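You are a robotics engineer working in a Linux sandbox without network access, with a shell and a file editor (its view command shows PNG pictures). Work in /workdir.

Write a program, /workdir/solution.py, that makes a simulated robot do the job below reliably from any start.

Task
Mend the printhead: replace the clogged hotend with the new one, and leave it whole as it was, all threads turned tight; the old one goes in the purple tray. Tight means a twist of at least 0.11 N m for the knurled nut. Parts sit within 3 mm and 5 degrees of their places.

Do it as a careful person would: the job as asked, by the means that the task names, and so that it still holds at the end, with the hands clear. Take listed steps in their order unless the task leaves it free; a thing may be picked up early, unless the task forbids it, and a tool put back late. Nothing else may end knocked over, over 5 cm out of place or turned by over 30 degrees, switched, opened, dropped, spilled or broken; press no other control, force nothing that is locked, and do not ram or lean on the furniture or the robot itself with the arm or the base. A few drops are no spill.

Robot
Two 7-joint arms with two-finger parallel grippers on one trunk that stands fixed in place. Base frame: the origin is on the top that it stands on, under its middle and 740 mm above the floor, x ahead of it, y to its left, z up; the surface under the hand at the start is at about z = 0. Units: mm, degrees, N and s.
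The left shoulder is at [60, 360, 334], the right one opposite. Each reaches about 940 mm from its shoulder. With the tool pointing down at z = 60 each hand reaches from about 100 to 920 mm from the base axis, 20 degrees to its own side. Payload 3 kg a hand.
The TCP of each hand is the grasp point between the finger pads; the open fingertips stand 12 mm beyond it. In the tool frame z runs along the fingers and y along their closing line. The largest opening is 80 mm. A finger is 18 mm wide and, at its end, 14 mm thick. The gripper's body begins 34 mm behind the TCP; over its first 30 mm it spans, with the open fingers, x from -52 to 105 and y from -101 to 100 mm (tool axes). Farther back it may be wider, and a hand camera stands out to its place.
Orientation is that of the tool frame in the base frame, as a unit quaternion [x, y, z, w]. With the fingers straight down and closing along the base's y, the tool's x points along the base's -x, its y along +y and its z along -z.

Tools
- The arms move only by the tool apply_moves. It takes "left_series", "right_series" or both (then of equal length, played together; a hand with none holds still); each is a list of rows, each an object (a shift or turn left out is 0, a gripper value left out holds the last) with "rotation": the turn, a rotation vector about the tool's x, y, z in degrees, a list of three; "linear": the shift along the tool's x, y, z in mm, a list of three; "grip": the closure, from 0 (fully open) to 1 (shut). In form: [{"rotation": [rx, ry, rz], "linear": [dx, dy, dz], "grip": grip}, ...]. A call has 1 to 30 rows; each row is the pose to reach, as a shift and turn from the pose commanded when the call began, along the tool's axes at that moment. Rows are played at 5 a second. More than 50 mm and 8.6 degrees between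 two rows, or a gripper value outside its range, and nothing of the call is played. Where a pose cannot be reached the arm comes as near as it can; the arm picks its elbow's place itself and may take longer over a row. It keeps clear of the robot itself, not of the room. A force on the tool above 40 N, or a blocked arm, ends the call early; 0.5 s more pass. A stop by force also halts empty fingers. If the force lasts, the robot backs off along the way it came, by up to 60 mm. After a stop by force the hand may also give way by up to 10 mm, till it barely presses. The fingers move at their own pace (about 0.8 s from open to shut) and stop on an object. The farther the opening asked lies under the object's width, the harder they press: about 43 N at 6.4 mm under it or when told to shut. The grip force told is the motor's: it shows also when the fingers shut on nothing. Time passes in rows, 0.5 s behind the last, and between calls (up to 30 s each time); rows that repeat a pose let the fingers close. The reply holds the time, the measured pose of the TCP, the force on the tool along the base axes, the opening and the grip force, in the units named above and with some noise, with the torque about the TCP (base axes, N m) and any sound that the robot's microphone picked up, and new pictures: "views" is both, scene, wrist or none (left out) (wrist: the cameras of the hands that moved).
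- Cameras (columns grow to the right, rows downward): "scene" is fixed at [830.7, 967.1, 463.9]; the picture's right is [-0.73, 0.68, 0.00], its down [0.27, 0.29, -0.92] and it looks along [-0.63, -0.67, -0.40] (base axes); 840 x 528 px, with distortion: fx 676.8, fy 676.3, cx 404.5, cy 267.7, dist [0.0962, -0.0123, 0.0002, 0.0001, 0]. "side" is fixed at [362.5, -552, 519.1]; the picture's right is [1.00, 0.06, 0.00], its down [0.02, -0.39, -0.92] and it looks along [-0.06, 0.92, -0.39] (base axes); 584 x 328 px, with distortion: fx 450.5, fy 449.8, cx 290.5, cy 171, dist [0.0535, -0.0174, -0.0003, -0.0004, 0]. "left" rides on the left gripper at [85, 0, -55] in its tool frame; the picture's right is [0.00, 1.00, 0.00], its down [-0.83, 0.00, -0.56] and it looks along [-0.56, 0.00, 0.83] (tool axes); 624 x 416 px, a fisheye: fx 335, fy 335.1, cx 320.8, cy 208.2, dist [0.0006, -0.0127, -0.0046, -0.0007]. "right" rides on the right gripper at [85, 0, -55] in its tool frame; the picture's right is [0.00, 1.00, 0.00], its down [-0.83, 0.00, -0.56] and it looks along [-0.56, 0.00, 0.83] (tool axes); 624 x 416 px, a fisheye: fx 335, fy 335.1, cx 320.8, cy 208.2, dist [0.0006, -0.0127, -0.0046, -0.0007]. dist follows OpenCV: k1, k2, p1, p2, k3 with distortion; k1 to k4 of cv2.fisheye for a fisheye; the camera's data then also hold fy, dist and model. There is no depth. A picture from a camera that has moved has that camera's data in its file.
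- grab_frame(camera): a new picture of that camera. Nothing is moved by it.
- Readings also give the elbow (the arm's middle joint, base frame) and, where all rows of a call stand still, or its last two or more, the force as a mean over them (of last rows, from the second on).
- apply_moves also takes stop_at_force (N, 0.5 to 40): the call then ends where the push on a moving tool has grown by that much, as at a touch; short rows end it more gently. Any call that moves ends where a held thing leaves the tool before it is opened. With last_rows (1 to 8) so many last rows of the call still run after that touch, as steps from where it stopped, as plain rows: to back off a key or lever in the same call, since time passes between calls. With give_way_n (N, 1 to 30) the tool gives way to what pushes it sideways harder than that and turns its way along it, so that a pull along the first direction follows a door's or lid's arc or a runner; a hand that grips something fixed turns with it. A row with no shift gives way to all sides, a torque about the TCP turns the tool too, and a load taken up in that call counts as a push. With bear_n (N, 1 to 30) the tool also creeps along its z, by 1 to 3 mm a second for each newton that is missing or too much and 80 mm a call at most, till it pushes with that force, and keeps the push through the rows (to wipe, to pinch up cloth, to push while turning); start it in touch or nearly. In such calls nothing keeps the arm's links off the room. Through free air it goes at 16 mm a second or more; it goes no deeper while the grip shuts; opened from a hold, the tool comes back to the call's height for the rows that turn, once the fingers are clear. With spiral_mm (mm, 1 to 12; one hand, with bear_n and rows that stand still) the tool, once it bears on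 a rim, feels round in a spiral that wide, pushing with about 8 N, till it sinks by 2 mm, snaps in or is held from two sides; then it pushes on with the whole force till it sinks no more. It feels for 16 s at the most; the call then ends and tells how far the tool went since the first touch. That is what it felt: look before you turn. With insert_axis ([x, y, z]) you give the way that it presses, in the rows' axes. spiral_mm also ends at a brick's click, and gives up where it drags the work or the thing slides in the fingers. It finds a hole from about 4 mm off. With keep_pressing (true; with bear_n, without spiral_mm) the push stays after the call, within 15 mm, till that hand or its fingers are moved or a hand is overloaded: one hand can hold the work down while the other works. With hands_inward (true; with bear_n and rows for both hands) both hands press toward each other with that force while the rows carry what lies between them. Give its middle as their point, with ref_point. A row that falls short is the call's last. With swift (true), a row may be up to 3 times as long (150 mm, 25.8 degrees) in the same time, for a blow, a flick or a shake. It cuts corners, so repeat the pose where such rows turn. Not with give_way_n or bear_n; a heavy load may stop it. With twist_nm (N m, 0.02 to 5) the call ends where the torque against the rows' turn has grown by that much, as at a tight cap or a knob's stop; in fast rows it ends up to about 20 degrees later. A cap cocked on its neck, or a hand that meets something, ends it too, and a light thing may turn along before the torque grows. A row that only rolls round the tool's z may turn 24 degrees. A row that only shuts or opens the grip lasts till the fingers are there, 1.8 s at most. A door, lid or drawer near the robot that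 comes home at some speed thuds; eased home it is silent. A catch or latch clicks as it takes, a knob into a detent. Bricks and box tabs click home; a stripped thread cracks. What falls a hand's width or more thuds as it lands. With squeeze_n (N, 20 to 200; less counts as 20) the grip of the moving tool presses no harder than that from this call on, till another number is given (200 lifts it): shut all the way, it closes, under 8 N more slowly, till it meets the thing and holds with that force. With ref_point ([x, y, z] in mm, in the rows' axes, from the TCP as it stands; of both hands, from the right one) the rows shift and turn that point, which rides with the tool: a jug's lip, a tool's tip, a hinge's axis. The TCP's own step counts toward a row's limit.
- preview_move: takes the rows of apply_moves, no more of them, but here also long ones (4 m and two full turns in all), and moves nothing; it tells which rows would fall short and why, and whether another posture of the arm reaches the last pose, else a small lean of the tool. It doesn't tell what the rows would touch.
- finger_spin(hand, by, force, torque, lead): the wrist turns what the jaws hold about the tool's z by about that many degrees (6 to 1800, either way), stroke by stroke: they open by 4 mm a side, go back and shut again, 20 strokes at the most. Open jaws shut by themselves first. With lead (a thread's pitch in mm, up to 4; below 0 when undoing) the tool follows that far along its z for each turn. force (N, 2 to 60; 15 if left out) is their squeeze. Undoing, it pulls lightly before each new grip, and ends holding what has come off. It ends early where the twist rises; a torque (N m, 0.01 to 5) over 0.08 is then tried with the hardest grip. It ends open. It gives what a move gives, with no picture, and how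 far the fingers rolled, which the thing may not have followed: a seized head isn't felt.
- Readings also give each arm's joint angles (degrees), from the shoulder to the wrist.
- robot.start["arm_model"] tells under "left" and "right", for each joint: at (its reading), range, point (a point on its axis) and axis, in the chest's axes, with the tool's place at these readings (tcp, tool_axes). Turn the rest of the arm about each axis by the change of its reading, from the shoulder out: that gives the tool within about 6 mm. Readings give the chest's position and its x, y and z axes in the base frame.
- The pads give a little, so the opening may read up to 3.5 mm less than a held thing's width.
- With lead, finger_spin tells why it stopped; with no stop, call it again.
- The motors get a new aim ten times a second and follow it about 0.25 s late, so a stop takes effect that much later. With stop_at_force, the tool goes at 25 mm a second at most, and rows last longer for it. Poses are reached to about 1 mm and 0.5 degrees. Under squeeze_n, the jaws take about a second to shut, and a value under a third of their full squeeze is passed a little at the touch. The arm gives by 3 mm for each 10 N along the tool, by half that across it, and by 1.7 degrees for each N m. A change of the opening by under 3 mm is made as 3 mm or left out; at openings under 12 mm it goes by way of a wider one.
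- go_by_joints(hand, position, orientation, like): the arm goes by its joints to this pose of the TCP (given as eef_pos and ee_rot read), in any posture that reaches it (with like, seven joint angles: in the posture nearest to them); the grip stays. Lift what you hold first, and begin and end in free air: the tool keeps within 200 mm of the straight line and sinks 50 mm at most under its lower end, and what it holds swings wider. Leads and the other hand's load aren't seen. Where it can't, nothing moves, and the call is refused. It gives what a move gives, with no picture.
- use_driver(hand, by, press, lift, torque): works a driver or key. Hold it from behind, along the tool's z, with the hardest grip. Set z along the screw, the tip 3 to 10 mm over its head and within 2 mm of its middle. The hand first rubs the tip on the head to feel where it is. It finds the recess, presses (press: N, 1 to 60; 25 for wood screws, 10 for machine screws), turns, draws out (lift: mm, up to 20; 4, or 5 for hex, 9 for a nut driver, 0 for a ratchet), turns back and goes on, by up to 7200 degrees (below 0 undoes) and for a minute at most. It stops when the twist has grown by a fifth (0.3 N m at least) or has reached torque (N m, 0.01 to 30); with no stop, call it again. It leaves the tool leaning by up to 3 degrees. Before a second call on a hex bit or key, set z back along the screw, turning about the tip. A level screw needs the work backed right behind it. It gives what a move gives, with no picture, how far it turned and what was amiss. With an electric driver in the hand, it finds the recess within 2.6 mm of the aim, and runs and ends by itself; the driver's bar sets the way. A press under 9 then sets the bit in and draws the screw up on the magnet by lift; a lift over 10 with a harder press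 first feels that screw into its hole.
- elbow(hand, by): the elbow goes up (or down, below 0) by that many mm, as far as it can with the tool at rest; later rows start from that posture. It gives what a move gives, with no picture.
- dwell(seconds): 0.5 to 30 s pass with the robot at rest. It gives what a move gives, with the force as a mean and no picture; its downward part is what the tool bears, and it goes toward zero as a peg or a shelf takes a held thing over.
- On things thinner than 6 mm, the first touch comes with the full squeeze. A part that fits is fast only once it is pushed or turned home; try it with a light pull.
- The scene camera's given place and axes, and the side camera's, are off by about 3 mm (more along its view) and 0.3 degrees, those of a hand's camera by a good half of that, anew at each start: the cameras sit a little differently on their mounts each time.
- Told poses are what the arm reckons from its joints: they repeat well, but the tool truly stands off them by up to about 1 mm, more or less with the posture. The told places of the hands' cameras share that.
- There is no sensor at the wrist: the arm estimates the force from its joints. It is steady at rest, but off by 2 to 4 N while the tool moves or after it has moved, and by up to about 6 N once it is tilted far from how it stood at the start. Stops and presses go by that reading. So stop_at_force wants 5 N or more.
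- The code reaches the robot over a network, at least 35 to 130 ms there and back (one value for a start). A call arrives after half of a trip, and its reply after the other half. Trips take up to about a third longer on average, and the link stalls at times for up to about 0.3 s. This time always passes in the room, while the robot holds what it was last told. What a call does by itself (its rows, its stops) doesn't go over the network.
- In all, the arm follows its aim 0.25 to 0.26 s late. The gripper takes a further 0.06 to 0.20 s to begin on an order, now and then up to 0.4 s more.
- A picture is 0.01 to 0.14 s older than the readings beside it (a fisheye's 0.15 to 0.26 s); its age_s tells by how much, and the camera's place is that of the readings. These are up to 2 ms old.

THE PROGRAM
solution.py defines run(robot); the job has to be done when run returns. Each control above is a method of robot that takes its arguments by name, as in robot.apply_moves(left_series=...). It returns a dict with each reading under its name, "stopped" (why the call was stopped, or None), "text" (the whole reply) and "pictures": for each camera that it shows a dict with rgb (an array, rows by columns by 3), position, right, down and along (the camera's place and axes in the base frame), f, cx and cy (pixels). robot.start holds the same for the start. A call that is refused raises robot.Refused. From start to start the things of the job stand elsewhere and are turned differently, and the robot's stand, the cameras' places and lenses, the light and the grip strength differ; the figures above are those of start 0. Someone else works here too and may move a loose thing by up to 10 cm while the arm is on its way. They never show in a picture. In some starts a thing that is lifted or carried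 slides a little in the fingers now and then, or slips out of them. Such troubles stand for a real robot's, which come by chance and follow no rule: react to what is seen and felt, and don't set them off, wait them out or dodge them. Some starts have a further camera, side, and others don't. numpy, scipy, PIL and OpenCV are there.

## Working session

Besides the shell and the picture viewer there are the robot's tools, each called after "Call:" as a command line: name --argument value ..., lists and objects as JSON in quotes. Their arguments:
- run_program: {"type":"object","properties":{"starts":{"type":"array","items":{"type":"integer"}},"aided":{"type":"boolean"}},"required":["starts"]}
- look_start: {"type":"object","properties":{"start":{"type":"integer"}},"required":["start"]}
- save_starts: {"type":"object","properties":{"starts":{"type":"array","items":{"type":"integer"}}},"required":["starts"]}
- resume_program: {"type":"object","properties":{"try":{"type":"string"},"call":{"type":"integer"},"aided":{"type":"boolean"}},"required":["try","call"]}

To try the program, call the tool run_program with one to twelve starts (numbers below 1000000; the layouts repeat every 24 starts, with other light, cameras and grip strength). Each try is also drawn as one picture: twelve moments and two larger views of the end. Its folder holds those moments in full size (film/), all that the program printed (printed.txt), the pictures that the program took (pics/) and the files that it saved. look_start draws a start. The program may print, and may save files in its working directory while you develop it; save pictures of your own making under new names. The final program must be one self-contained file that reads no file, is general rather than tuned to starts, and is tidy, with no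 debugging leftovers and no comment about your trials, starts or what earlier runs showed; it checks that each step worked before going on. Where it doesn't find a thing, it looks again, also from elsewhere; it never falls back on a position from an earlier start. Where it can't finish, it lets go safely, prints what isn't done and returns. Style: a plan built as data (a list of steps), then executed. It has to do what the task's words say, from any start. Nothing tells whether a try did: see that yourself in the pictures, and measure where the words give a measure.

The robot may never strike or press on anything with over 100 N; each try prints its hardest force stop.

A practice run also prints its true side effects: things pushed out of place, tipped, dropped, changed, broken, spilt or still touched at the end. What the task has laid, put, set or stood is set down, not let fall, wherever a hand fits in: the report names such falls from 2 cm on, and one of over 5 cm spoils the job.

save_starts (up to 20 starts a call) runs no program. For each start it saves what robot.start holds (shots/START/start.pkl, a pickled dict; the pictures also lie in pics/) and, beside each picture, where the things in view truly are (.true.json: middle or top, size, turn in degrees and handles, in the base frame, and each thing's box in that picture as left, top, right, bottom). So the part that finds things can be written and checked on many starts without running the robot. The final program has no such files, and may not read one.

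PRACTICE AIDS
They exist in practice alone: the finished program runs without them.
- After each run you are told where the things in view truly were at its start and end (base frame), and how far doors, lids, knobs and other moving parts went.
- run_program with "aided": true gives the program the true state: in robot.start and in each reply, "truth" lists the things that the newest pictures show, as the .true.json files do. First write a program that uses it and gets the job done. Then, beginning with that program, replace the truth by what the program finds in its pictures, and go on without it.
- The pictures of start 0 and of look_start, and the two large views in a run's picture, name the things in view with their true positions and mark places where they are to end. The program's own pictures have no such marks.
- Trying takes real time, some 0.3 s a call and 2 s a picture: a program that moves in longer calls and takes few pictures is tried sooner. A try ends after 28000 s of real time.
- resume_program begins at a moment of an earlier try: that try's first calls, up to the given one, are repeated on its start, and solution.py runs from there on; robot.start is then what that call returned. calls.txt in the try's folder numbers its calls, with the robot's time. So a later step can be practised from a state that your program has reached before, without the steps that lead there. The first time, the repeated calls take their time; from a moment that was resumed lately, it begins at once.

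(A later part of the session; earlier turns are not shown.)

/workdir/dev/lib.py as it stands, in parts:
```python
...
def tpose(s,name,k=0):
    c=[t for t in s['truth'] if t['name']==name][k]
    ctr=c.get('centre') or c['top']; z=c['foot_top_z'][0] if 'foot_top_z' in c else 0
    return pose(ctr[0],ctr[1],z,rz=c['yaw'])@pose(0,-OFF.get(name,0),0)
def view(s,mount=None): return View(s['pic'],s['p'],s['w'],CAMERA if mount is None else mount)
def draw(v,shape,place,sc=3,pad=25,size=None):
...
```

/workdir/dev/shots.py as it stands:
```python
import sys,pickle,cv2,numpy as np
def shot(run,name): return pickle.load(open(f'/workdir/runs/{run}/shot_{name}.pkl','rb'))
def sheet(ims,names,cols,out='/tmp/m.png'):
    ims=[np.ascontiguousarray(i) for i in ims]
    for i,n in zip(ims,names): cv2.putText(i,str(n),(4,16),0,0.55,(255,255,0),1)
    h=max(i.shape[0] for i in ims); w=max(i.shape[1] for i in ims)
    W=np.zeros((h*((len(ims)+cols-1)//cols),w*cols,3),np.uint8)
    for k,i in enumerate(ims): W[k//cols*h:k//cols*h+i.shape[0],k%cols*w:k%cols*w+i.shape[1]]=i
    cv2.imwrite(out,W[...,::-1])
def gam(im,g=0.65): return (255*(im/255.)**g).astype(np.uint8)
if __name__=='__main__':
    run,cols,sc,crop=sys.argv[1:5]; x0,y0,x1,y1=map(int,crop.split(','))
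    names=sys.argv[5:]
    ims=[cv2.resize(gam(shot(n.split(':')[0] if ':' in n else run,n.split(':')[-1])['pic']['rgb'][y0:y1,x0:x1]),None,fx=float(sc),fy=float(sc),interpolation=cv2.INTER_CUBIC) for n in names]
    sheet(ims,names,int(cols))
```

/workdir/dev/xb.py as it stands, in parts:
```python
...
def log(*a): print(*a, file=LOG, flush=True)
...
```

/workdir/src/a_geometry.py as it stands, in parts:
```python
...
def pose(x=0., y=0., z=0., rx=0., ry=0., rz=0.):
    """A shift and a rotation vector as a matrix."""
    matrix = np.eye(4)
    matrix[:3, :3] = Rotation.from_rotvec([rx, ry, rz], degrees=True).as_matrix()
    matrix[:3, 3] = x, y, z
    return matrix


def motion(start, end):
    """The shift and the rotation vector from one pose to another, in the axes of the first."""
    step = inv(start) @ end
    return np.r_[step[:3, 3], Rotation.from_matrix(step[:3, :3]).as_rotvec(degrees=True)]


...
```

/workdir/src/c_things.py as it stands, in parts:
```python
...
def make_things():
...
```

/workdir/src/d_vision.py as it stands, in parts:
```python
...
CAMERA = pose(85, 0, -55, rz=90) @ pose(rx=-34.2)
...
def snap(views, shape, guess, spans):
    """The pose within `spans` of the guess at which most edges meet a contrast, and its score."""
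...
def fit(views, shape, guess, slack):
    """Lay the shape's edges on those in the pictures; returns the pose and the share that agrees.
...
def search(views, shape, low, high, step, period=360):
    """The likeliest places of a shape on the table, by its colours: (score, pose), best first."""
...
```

View /tmp/m.png

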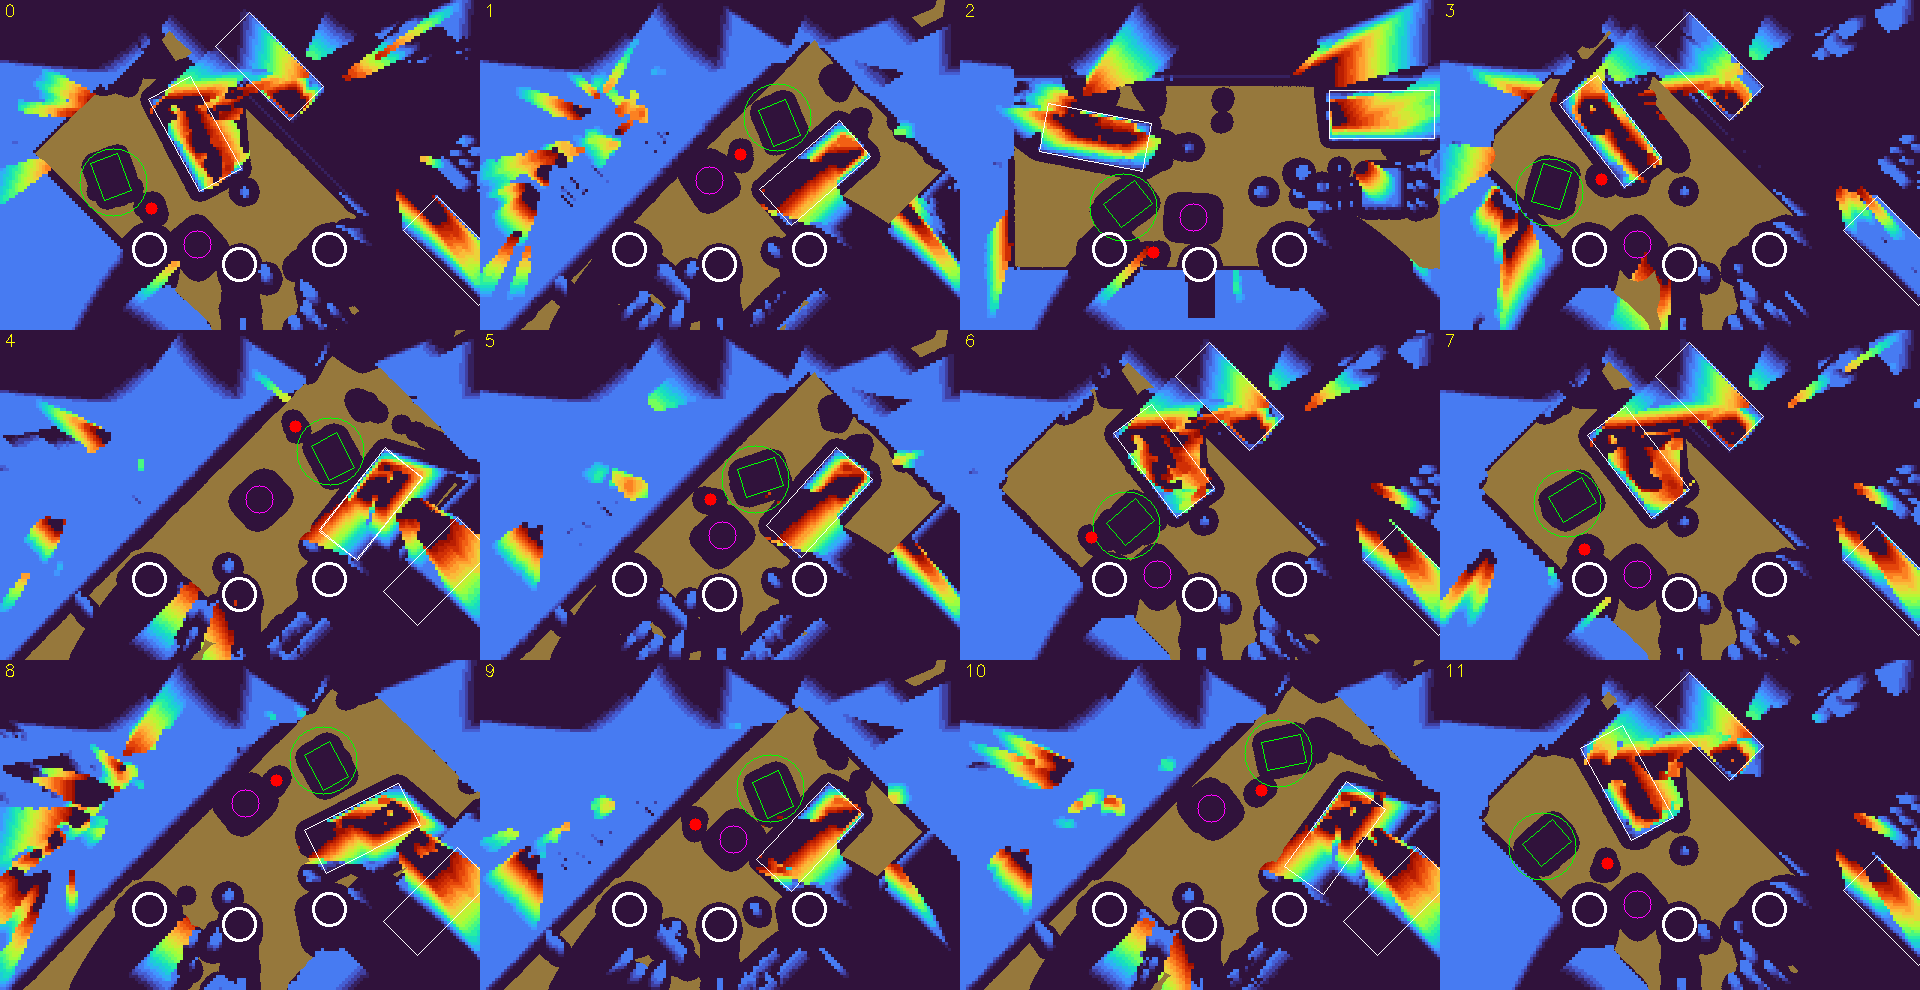

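View /tmp/m2.png

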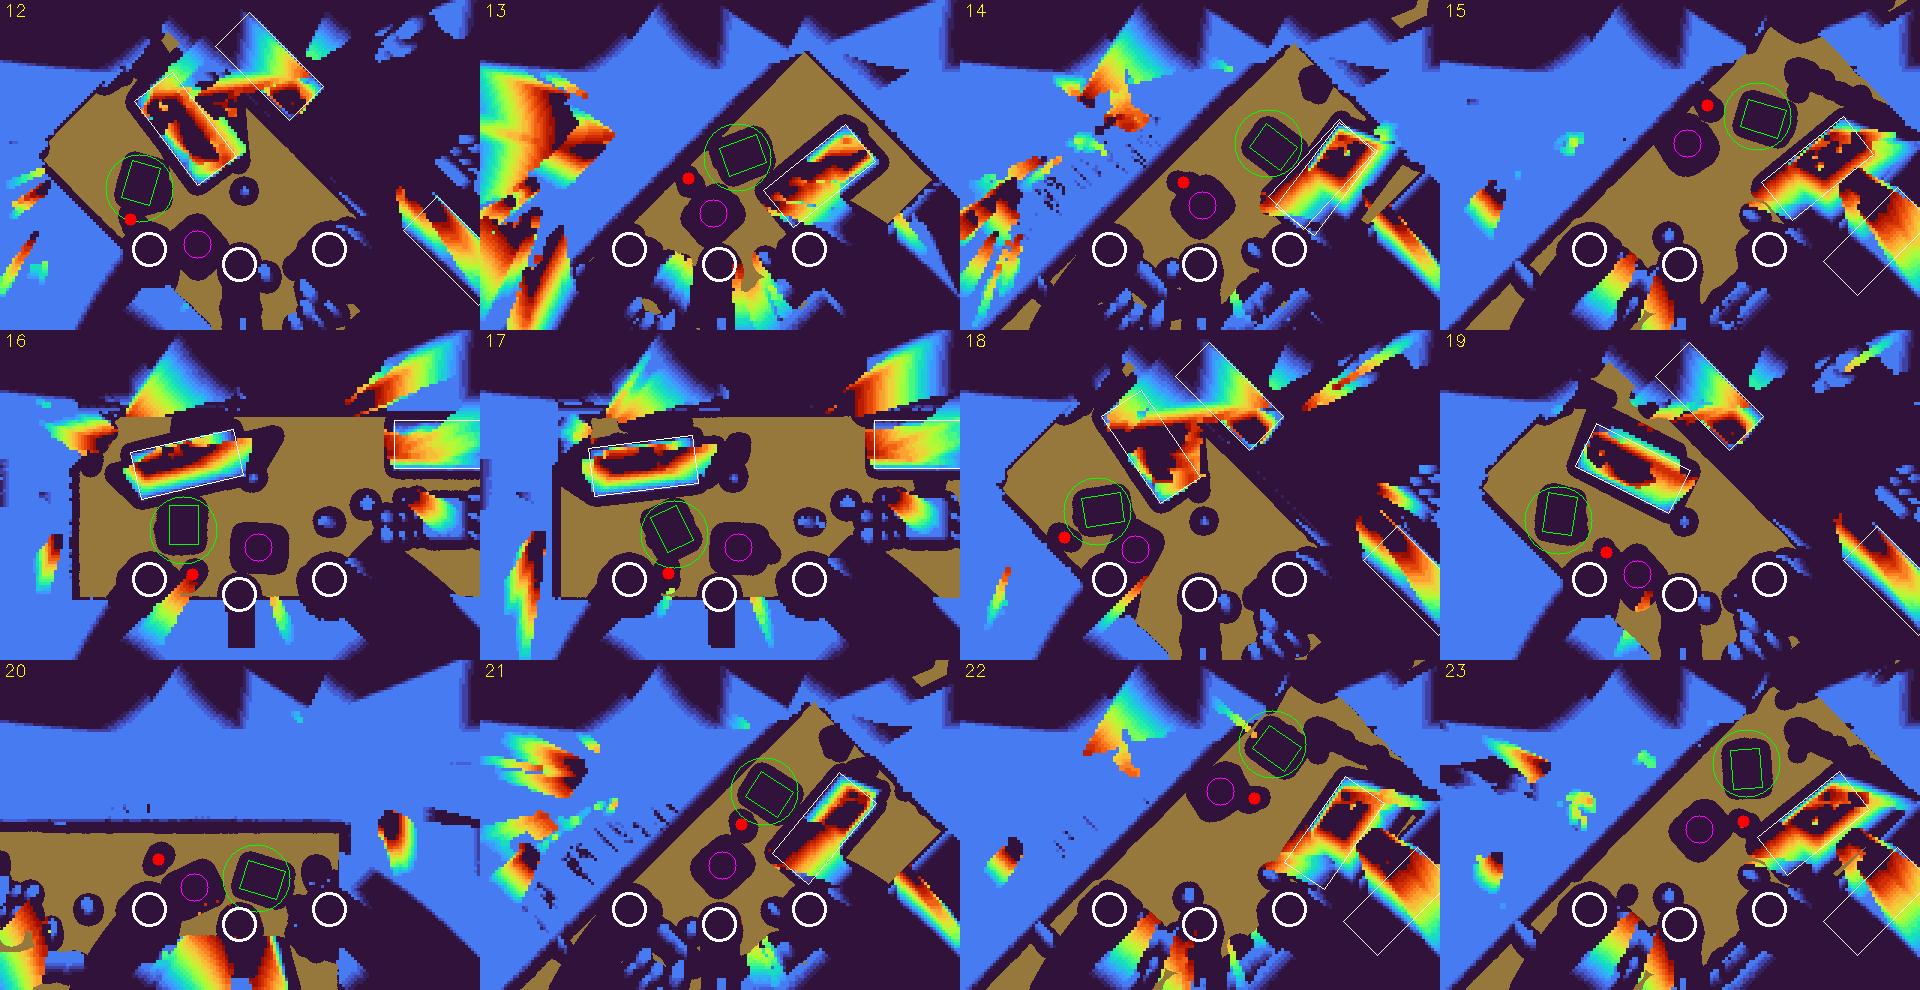

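```bash
cd /workdir; for r in 007_start4 007_start52 007_start76; do echo $r; python3 - <<E
import re
L=open('runs/$r/log.txt').read().split('\n')
for i,l in enumerate(L):
    m=re.search(r'(roll \S+|grip \S+).*M \[(.*?)\] w (\S+) (\S+) q \[.*, (\S+)\]',l)
    if m:
        n=re.findall(r'\((-?\d+)\.0, ',L[i+1]) if L[i+1].strip().startswith('[(') else ''
        print(m[1],'Mz',m[2].split(',')[2],'w',m[3],m[4],'j7',m[5],n,'STOP' if 'stopped' in l else '',end=' | ')
print()
E
done
```

```text
007_start4
grip 15 Mz  0.01 w 17.4 19.8 j7 -18   | roll -3 Mz  0.2 w 17.3 20.2 j7 -20 ['118', '118']  | roll -3 Mz  -0.06 w 17.3 19.7 j7 -23 ['118', '118']  | roll -3 Mz  0.11 w 17.1 18.7 j7 -26 ['118', '118']  | roll -3 Mz  -0.09 w 17.1 18.2 j7 -29 ['118', '118']  | roll -3 Mz  0.01 w 17.1 18.6 j7 -31 ['118', '118']  | roll -3 Mz  -0.09 w 17.1 18.2 j7 -34 ['118', '120']  | roll -30 Mz  -0.1 w 17.1 19.0 j7 -62 ['118', '151']  | roll 20 Mz  -0.01 w 17.1 18.4 j7 -44 ['118', '131']  | roll 4 Mz  -0.12 w 17.1 18.0 j7 -40 ['118', '128']  | roll 4 Mz  0.15 w 17.1 18.6 j7 -37 ['118', '124']  | roll 4 Mz  0.03 w 17.1 18.3 j7 -33 ['118', '120']  | roll 4 Mz  0.11 w 17.1 18.3 j7 -29 ['118', '117']  | roll 4 Mz  0.04 w 17.1 17.7 j7 -26 ['118', '113']  | roll 4 Mz  0.08 w 17.1 19.0 j7 -22 ['118', '110']  | roll 4 Mz  0.16 w 17.1 17.8 j7 -18 ['118', '107']  | roll 4 Mz  0.11 w 17.2 18.9 j7 -15 ['118', '107']  | roll 4 Mz  -0.03 w 17.3 20.0 j7 -11 ['118', '107']  | roll 4 Mz  0.12 w 17.4 19.5 j7 -7 ['118', '107']  | roll 4 Mz  -0.04 w 17.3 19.6 j7 -4 ['118', '107']  | roll 4 Mz  -0.17 w 17.1 18.9 j7 0 ['118', '107']  | roll 4 Mz  -0.09 w 17.1 17.6 j7 4 ['118', '107']  | roll 4 Mz  -0.03 w 17.1 17.6 j7 7 ['118', '107']  | roll 4 Mz  0.02 w 17.1 18.5 j7 11 ['118', '106']  | roll 4 Mz  -0.03 w 17.3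 19.5 j7 15 ['118', '106']  | roll 4 Mz  0.08 w 17.3 19.4 j7 18 ['118', '106']  | roll 4 Mz  -0.07 w 17.3 20.0 j7 22 ['118', '106']  | roll 4 Mz  -0.02 w 17.3 19.7 j7 26 ['118', '106']  | roll 4 Mz  0.05 w 17.1 18.6 j7 30 ['118', '106']  | roll 4 Mz  -0.09 w 17.1 18.9 j7 33 ['118', '106']  | roll 4 Mz  -0.05 w 17.1 18.4 j7 37 ['118', '106']  | 
007_start52
roll -100 Mz  -0.1 w 17.2 17.3 j7 -115 ['118', '-143']  | roll 150 Mz  0.0 w 17.2 17.3 j7 -112 ['118', '-147'] STOP | roll 40 Mz  0.07 w 17.2 17.5 j7 -75 ['118', '174'] STOP | grip 26 Mz  0.07 w 26.4 0.1 j7 -75 ['118', '174']  | roll -100 Mz  -0.03 w 26.4 0.1 j7 -166 ['118', '174']  | grip 15 Mz  -0.05 w 17.0 17.1 j7 -166   | roll 60 Mz  -0.03 w 17.0 17.5 j7 -127 ['118', '129'] STOP | grip 26 Mz  -0.01 w 26.0 0.1 j7 -127 ['118', '129']  | grip 15 Mz  0.04 w 17.0 17.8 j7 -127   | roll -60 Mz  -0.02 w 17.0 17.9 j7 -128 ['118', '129'] STOP | roll -30 Mz  -0.06 w 17.0 18.0 j7 -155 ['118', '158']  | 
007_start76
roll -100 Mz  0.19 w 17.0 18.4 j7 -109 ['118', '-157']  | roll 80 Mz  0.0 w 17.0 18.1 j7 -36 ['118', '123']  | grip 12 Mz  -0.06 w 16.8 24.2 j7 -36   | roll 10 Mz  -0.04 w 17.0 24.4 j7 -28 ['118', '117']  | roll 10 Mz  0.13 w 16.8 24.3 j7 -18 ['118', '107']  | roll 10 Mz  -0.01 w 16.8 24.7 j7 -9 ['118', '97']  | roll 10 Mz  0.05 w 17.0 24.2 j7 0 ['118', '90']  | roll 10 Mz  0.23 w 17.2 24.9 j7 9 ['118', '86']  | roll 10 Mz  0.08 w 17.2 24.9 j7 18 ['118', '84']  | roll 10 Mz  0.15 w 17.0 24.0 j7 27 ['118', '84']  | roll 10 Mz  0.11 w 17.2 25.1 j7 36 ['118', '83']  | grip 26 Mz  -0.13 w 26.0 0.1 j7 36 ['118', '83']  | 
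```

```bash
cd /workdir; cat dev/cal.py dev/c5.py dev/c4.py; ls runs/010_start110 runs/010_start111 runs/010_start117 | grep shot | tr '\n' ' '; grep -h "fall short" runs/*/log.txt runs/*/printed.txt | head -5 | cut -c1-700
```

```text
from lib import *
def bundle(items, g0, free, sig=1.5, reaches=(5,4,3,2,2,1.5,1.5,1.5), mounts=None, focal=False):
    """items: (run, [shots], builder(g)->Shape, guess, slack); the mount is per run, the dims are shared"""
    runs=sorted({i[0] for i in items}); g=dict(g0); M={r:(mounts or {}).get(r,CAMERA) for r in runs}
    P=[i[3].copy() for i in items]; V=[[view(s) for s in i[1]] for i in items]
    n=len(free)+7*len(runs)+6*len(items); x=np.zeros(n); F={r:0. for r in runs}
    sg=np.r_[[sig]*len(free),([1.5,1.5,2.5,.2,.2,.2,1 if focal else 1e-4] if mounts is None else [1e-3]*7)*len(runs),np.hstack([np.array(i[4])+1e-4 for i in items])]
    for reach in reaches:
        Js,rs,ws,who=[],[],[],[]; cache={}
        for k,(run,S,build,_,_) in enumerate(items):
            if build not in cache: cache[build]=(build(g),[build(dict(g,**{f:g[f]+.01})) for f in free])
            sh,dsh=cache[build]
            for v,s in zip(V[k],S):
                v.mount=M[run]; v.picture=dict(s['pic'],f=s['pic']['f']*(1+F[run]/100),fy=s['pic']['fy']*(1+F[run]/100)); eye=carry(inv(P[k]),v.eye)
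                alle=lambda h: np.vstack([h.fixed_edges]+[q.side_edges(eye) for q in h.solids if 's' in q.edges])
                E=alle(sh); ok=~sh.hides(E[:,:3],eye); ok&=v.shows(carry(P[k],E[:,:3]))
                px,nn,sl=sight(v,sh,P[k],range(12)); assert len(px)==ok.sum()
                if len(px)<10: continue
                J=np.zeros((len(px),n)); o=len(free)+7*runs.index(run); J[:,o:o+6]=sl[:,6:]; J[:,o+6]=dot(px-[320.8,208.2],nn)/100
                o=len(free)+7*len(runs)+6*k; J[:,o:o+6]=sl[:,:6]
                for j,h in enumerate(dsh):
                    E2=alle(h)
                    if len(E2)==len(E): J[:,j]=np.clip(dot(v.project(carry(P[k],E2[ok,:3]))-px,nn)/.01,-8,8)
                off=np.arange(-reach-.5,reach+.6,.5); c=v.contrast(px,nn,off); a,b,d=c[:,:-2],c[:,1:-1],c[:,2:]
                pk=(b>=a)*(b>d)*b; best=np.arange(len(px)),(pk*np.exp(-.8*(off[1:-1]/reach)**2)).argmax(1)
                Js.append(J); rs.append(off[1:-1][best[1]]+np.clip(.25*(a-d)[best]/np.minimum((a-2*b+d)[best],-1e-6),-.25,.25)); ws.append(np.clip((pk[best]-3)/10,0,1)); who+=[k]*len(px)
        J,r,w0=np.vstack(Js),np.hstack(rs),np.hstack(ws); d=np.zeros(n)
        for it in range(8):
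            w=4*w0/(1+(4*(r-J@d)/reach)**2)**2; H=np.diag(sg**-2)+J.T@(J*w[:,None]); d=np.linalg.solve(H,J.T@(w*r)-x/sg**2)
        x+=d
        for j,f in enumerate(free): g[f]+=d[j]
        for j,rn in enumerate(runs): o=len(free)+7*j; M[rn]=M[rn]@pose(*d[o:o+6]); F[rn]+=d[o+6]
        for k in range(len(items)): o=len(free)+7*len(runs)+6*k; P[k]=P[k]@pose(*d[o:o+6])
    sd=np.sqrt(np.diag(inv(H))); good=(np.abs(r-J@d)<.7)&(w0>.15); who=np.array(who)
    print(', '.join('%s=%.2f(%.2f)'%(f,g[f],sd[j]) for j,f in enumerate(free)))
    print('share',np.array([good[who==k].mean() for k in range(len(items))]))
    if mounts is None:
        for rn in runs: print(rn,motion(CAMERA,M[rn]),'f%%=%.2f'%F[rn])
    return g,M,P,V
from cal import *
g1,M=pickle.load(open('/tmp/c1.pkl','rb'))
C=carriage_shape(); Hs=hotend_shape('black'); ims=[]
for run in ('006_start4','006_start28'):
    for n in ('hot0','hot1','hot2','probe'):
        s=shot(run,n); v=view(s,M[run]); T=tpose(shot(run,'hot0'),'head carriage')
        sh=C.joined(Shape([barrel(None,11,-28,14,'')]),pose(z=34))
        T,_=snap([v],sh,T,[3,3,0,0,0,2]); T,q=fit([v],sh,T,[2,2,1.5,.1,.1,2])
        H,sc=snap([v],Hs,T@pose(z=34),[1.5,2.5,0,0,0,0]); H,q2=fit([v],Hs,H,[1,2,.05,.1,.1,1])
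        print(run,n,motion(np.eye(4),T),'%.2f'%q,motion(T,H),'%.2f %.2f'%(sc,q2)); ims.append(draw(v,Hs,H,size=460,pad=25))
sheet(ims,range(8),4)
from cal import *
G=dict(bx=10,b0=-28,b1=-16,bz=22,bc=1,fr=11,f0=-12.5,f1=12.5,cr=8,c1=17,gr=6,t0=23.5,t1=28,tr=8,ft=1.4,fp=3)
def solid(g): return Shape([box('red',g['bx'],g['b0'],g['b1'],0,g['bz'],corner=g['bc']),barrel('silver',g['fr'],g['f0'],g['f1']),barrel('silver',g['cr'],g['f1'],g['c1'],'ts'),barrel('silver',g['gr'],g['c1'],g['t0'],'s'),barrel('silver',g['tr'],g['t0'],g['t1'])])
def finned(g): return Shape([box('red',g['bx'],g['b0'],g['b1'],0,g['bz'],corner=g['bc']),*[barrel('silver',g['fr'],g['f0']+k*g['fp'],g['f0']+k*g['fp']+g['ft'],'tb') for k in range(9)],barrel('silver',5,-16,13,''),barrel('silver',g['cr'],g['f1'],g['c1'],'ts'),barrel('silver',g['gr'],g['c1'],g['t0'],'s'),barrel('silver',g['tr'],g['t0'],g['t1'])])
ims=[]
for build,skip in ((solid,('ft','fp','bz')),(finned,('bz',))):
    items=[]
    for s in (110,111,117):
        run='010_start%d'%s; S=[shot(run,'n%d'%k) for k in range(5)]; T=tpose(S[0],'new hotend')
        items.append((run,S,build,T,[2,2,1,.1,.1,2]))
    g,M,P,V=bundle(items,G,[k for k in G if k not in skip],reaches=(7,5,4,3,2,2,1.5,1.5))
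    for k in range(3):
        print(np.array([np.r_[motion(P[k],(r:=fit([v],build(g),P[k],[2,2,.3,.1,.1,2]))[0])[[0,1,2,5]],r[1]] for v in V[k]]).ravel())
    ims+=[draw(V[0][k],build(g),P[0],size=460,pad=8) for k in (1,2,3,4)]
sheet(ims,range(8),4,'/tmp/m2.png')
shot_left0.pkl shot_left1.pkl shot_left2.pkl shot_n0.pkl shot_n1.pkl shot_n2.pkl shot_n3.pkl shot_n4.pkl shot_park.pkl shot_right0.pkl shot_right1.pkl shot_right2.pkl shot_t0.pkl shot_left0.pkl shot_left1.pkl shot_left2.pkl shot_n0.pkl shot_n1.pkl shot_n2.pkl shot_n3.pkl shot_n4.pkl shot_park.pkl shot_right0.pkl shot_right1.pkl shot_right2.pkl shot_t0.pkl shot_left0.pkl shot_left1.pkl shot_left2.pkl shot_n0.pkl shot_n1.pkl shot_n2.pkl shot_n3.pkl shot_n4.pkl shot_park.pkl shot_right0.pkl shot_right1.pkl shot_right2.pkl shot_t0.pkl {'stopped': None, 'text': "left hand would fall short: row 2 (row 2: the arm would meet the robot's body; short by 98.0 mm and 0.0 degrees; another posture of the arm reaches the last pose)", 'left hand would fall short': "row 2 (row 2: the arm would meet the robot's body; short by 98.0 mm and 0.0 degrees; another posture of the arm reaches the last pose)", 'pictures': {}}
{'stopped': None, 'text': "left hand would fall short: row 2 (row 2: the arm would meet the robot's body; short by 166.0 mm and 0.0 degrees; no clear posture reaches the last pose from here)", 'left hand would fall short': "row 2 (row 2: the arm would meet the robot's body; short by 166.0 mm and 0.0 degrees; no clear posture reaches the last pose from here)", 'pictures': {}}
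{'stopped': None, 'text': 'left hand would fall short: row 2 (row 2: joint 2, 4 at its end (1 is at the shoulder); short by 138.0 mm and 0.0 degrees; another posture of the arm reaches the last pose)', 'left hand would fall short': 'row 2 (row 2: joint 2, 4 at its end (1 is at the shoulder); short by 138.0 mm and 0.0 degrees; another posture of the arm reaches the last pose)', 'pictures': {}}
{'stopped': None, 'text': "left hand would fall short: row 2 (row 2: the arm would meet the robot's body; short by 167.0 mm and 0.0 degrees; no clear posture reaches the last pose from here)", 'left hand would fall short': "row 2 (row 2: the arm would meet the robot's body; short by 167.0 mm and 0.0 degrees; no clear posture reaches the last pose from here)", 'pictures': {}}
{'stopped': None, 'text': 'left hand would fall short: row 2 (row 2: joint 2, 4 at its end (1 is at the shoulder); short by 114.0 mm and 0.0 degrees; another posture of the arm reaches the last pose)', 'left hand would fall short': 'row 2 (row 2: joint 2, 4 at its end (1 is at the shoulder); short by 114.0 mm and 0.0 degrees; another posture of the arm reaches the last pose)', 'pictures': {}}
```

```bash
cd /workdir/dev; cat > /tmp/t.py <<'E'
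from lib import *
th=make_things(); M=CAMERA @ pose(0.23, -0.78, -1.14, -0.09, -0.02, 0.32)
ims=[];ns=[]
for run,n,name,tn in [('012_start4','old_tray','tray','purple tray'),('012_start4','old_in','tray','purple tray'),('010_start110','t0','tray','purple tray'),('012_start4','new0','new hotend','new hotend'),('012_start4','new1','new hotend','new hotend'),('010_start110','n2','new hotend','new hotend'),('010_start110','n3','new hotend','new hotend'),('012_start4','new_in','new hotend','new hotend')]:
    s=shot(run,n); v=view(s,M if '012' in run else None); P=tpose(s,tn,-1 if name=='tray' else 0); P[2,3]-=.8*('012' in run)
    P1,sc=snap([v],th[name].shape,P,[3,3,0,0,0,3]); P1,sh=fit([v],th[name].shape,P1,[2,2,.5,0,0,2]); print(n,motion(P,P1),sc,sh)
    ims.append(draw(v,th[name].shape,P1,size=460)); ns.append(n)
sheet(ims,ns,4)
E
PYTHONPATH=. python3 /tmp/t.py
```

```text
Traceback (most recent call last):
  File "/tmp/t.py", line 1, in <module>
    from lib import *
  File "/workdir/dev/lib.py", line 2, in <module>
    from shots import shot,sheet,gam
  File "/workdir/dev/shots.py", line 1, in <module>
    import sys,pickle,cv2,numpy as np
ModuleNotFoundError: No module named 'cv2'
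```

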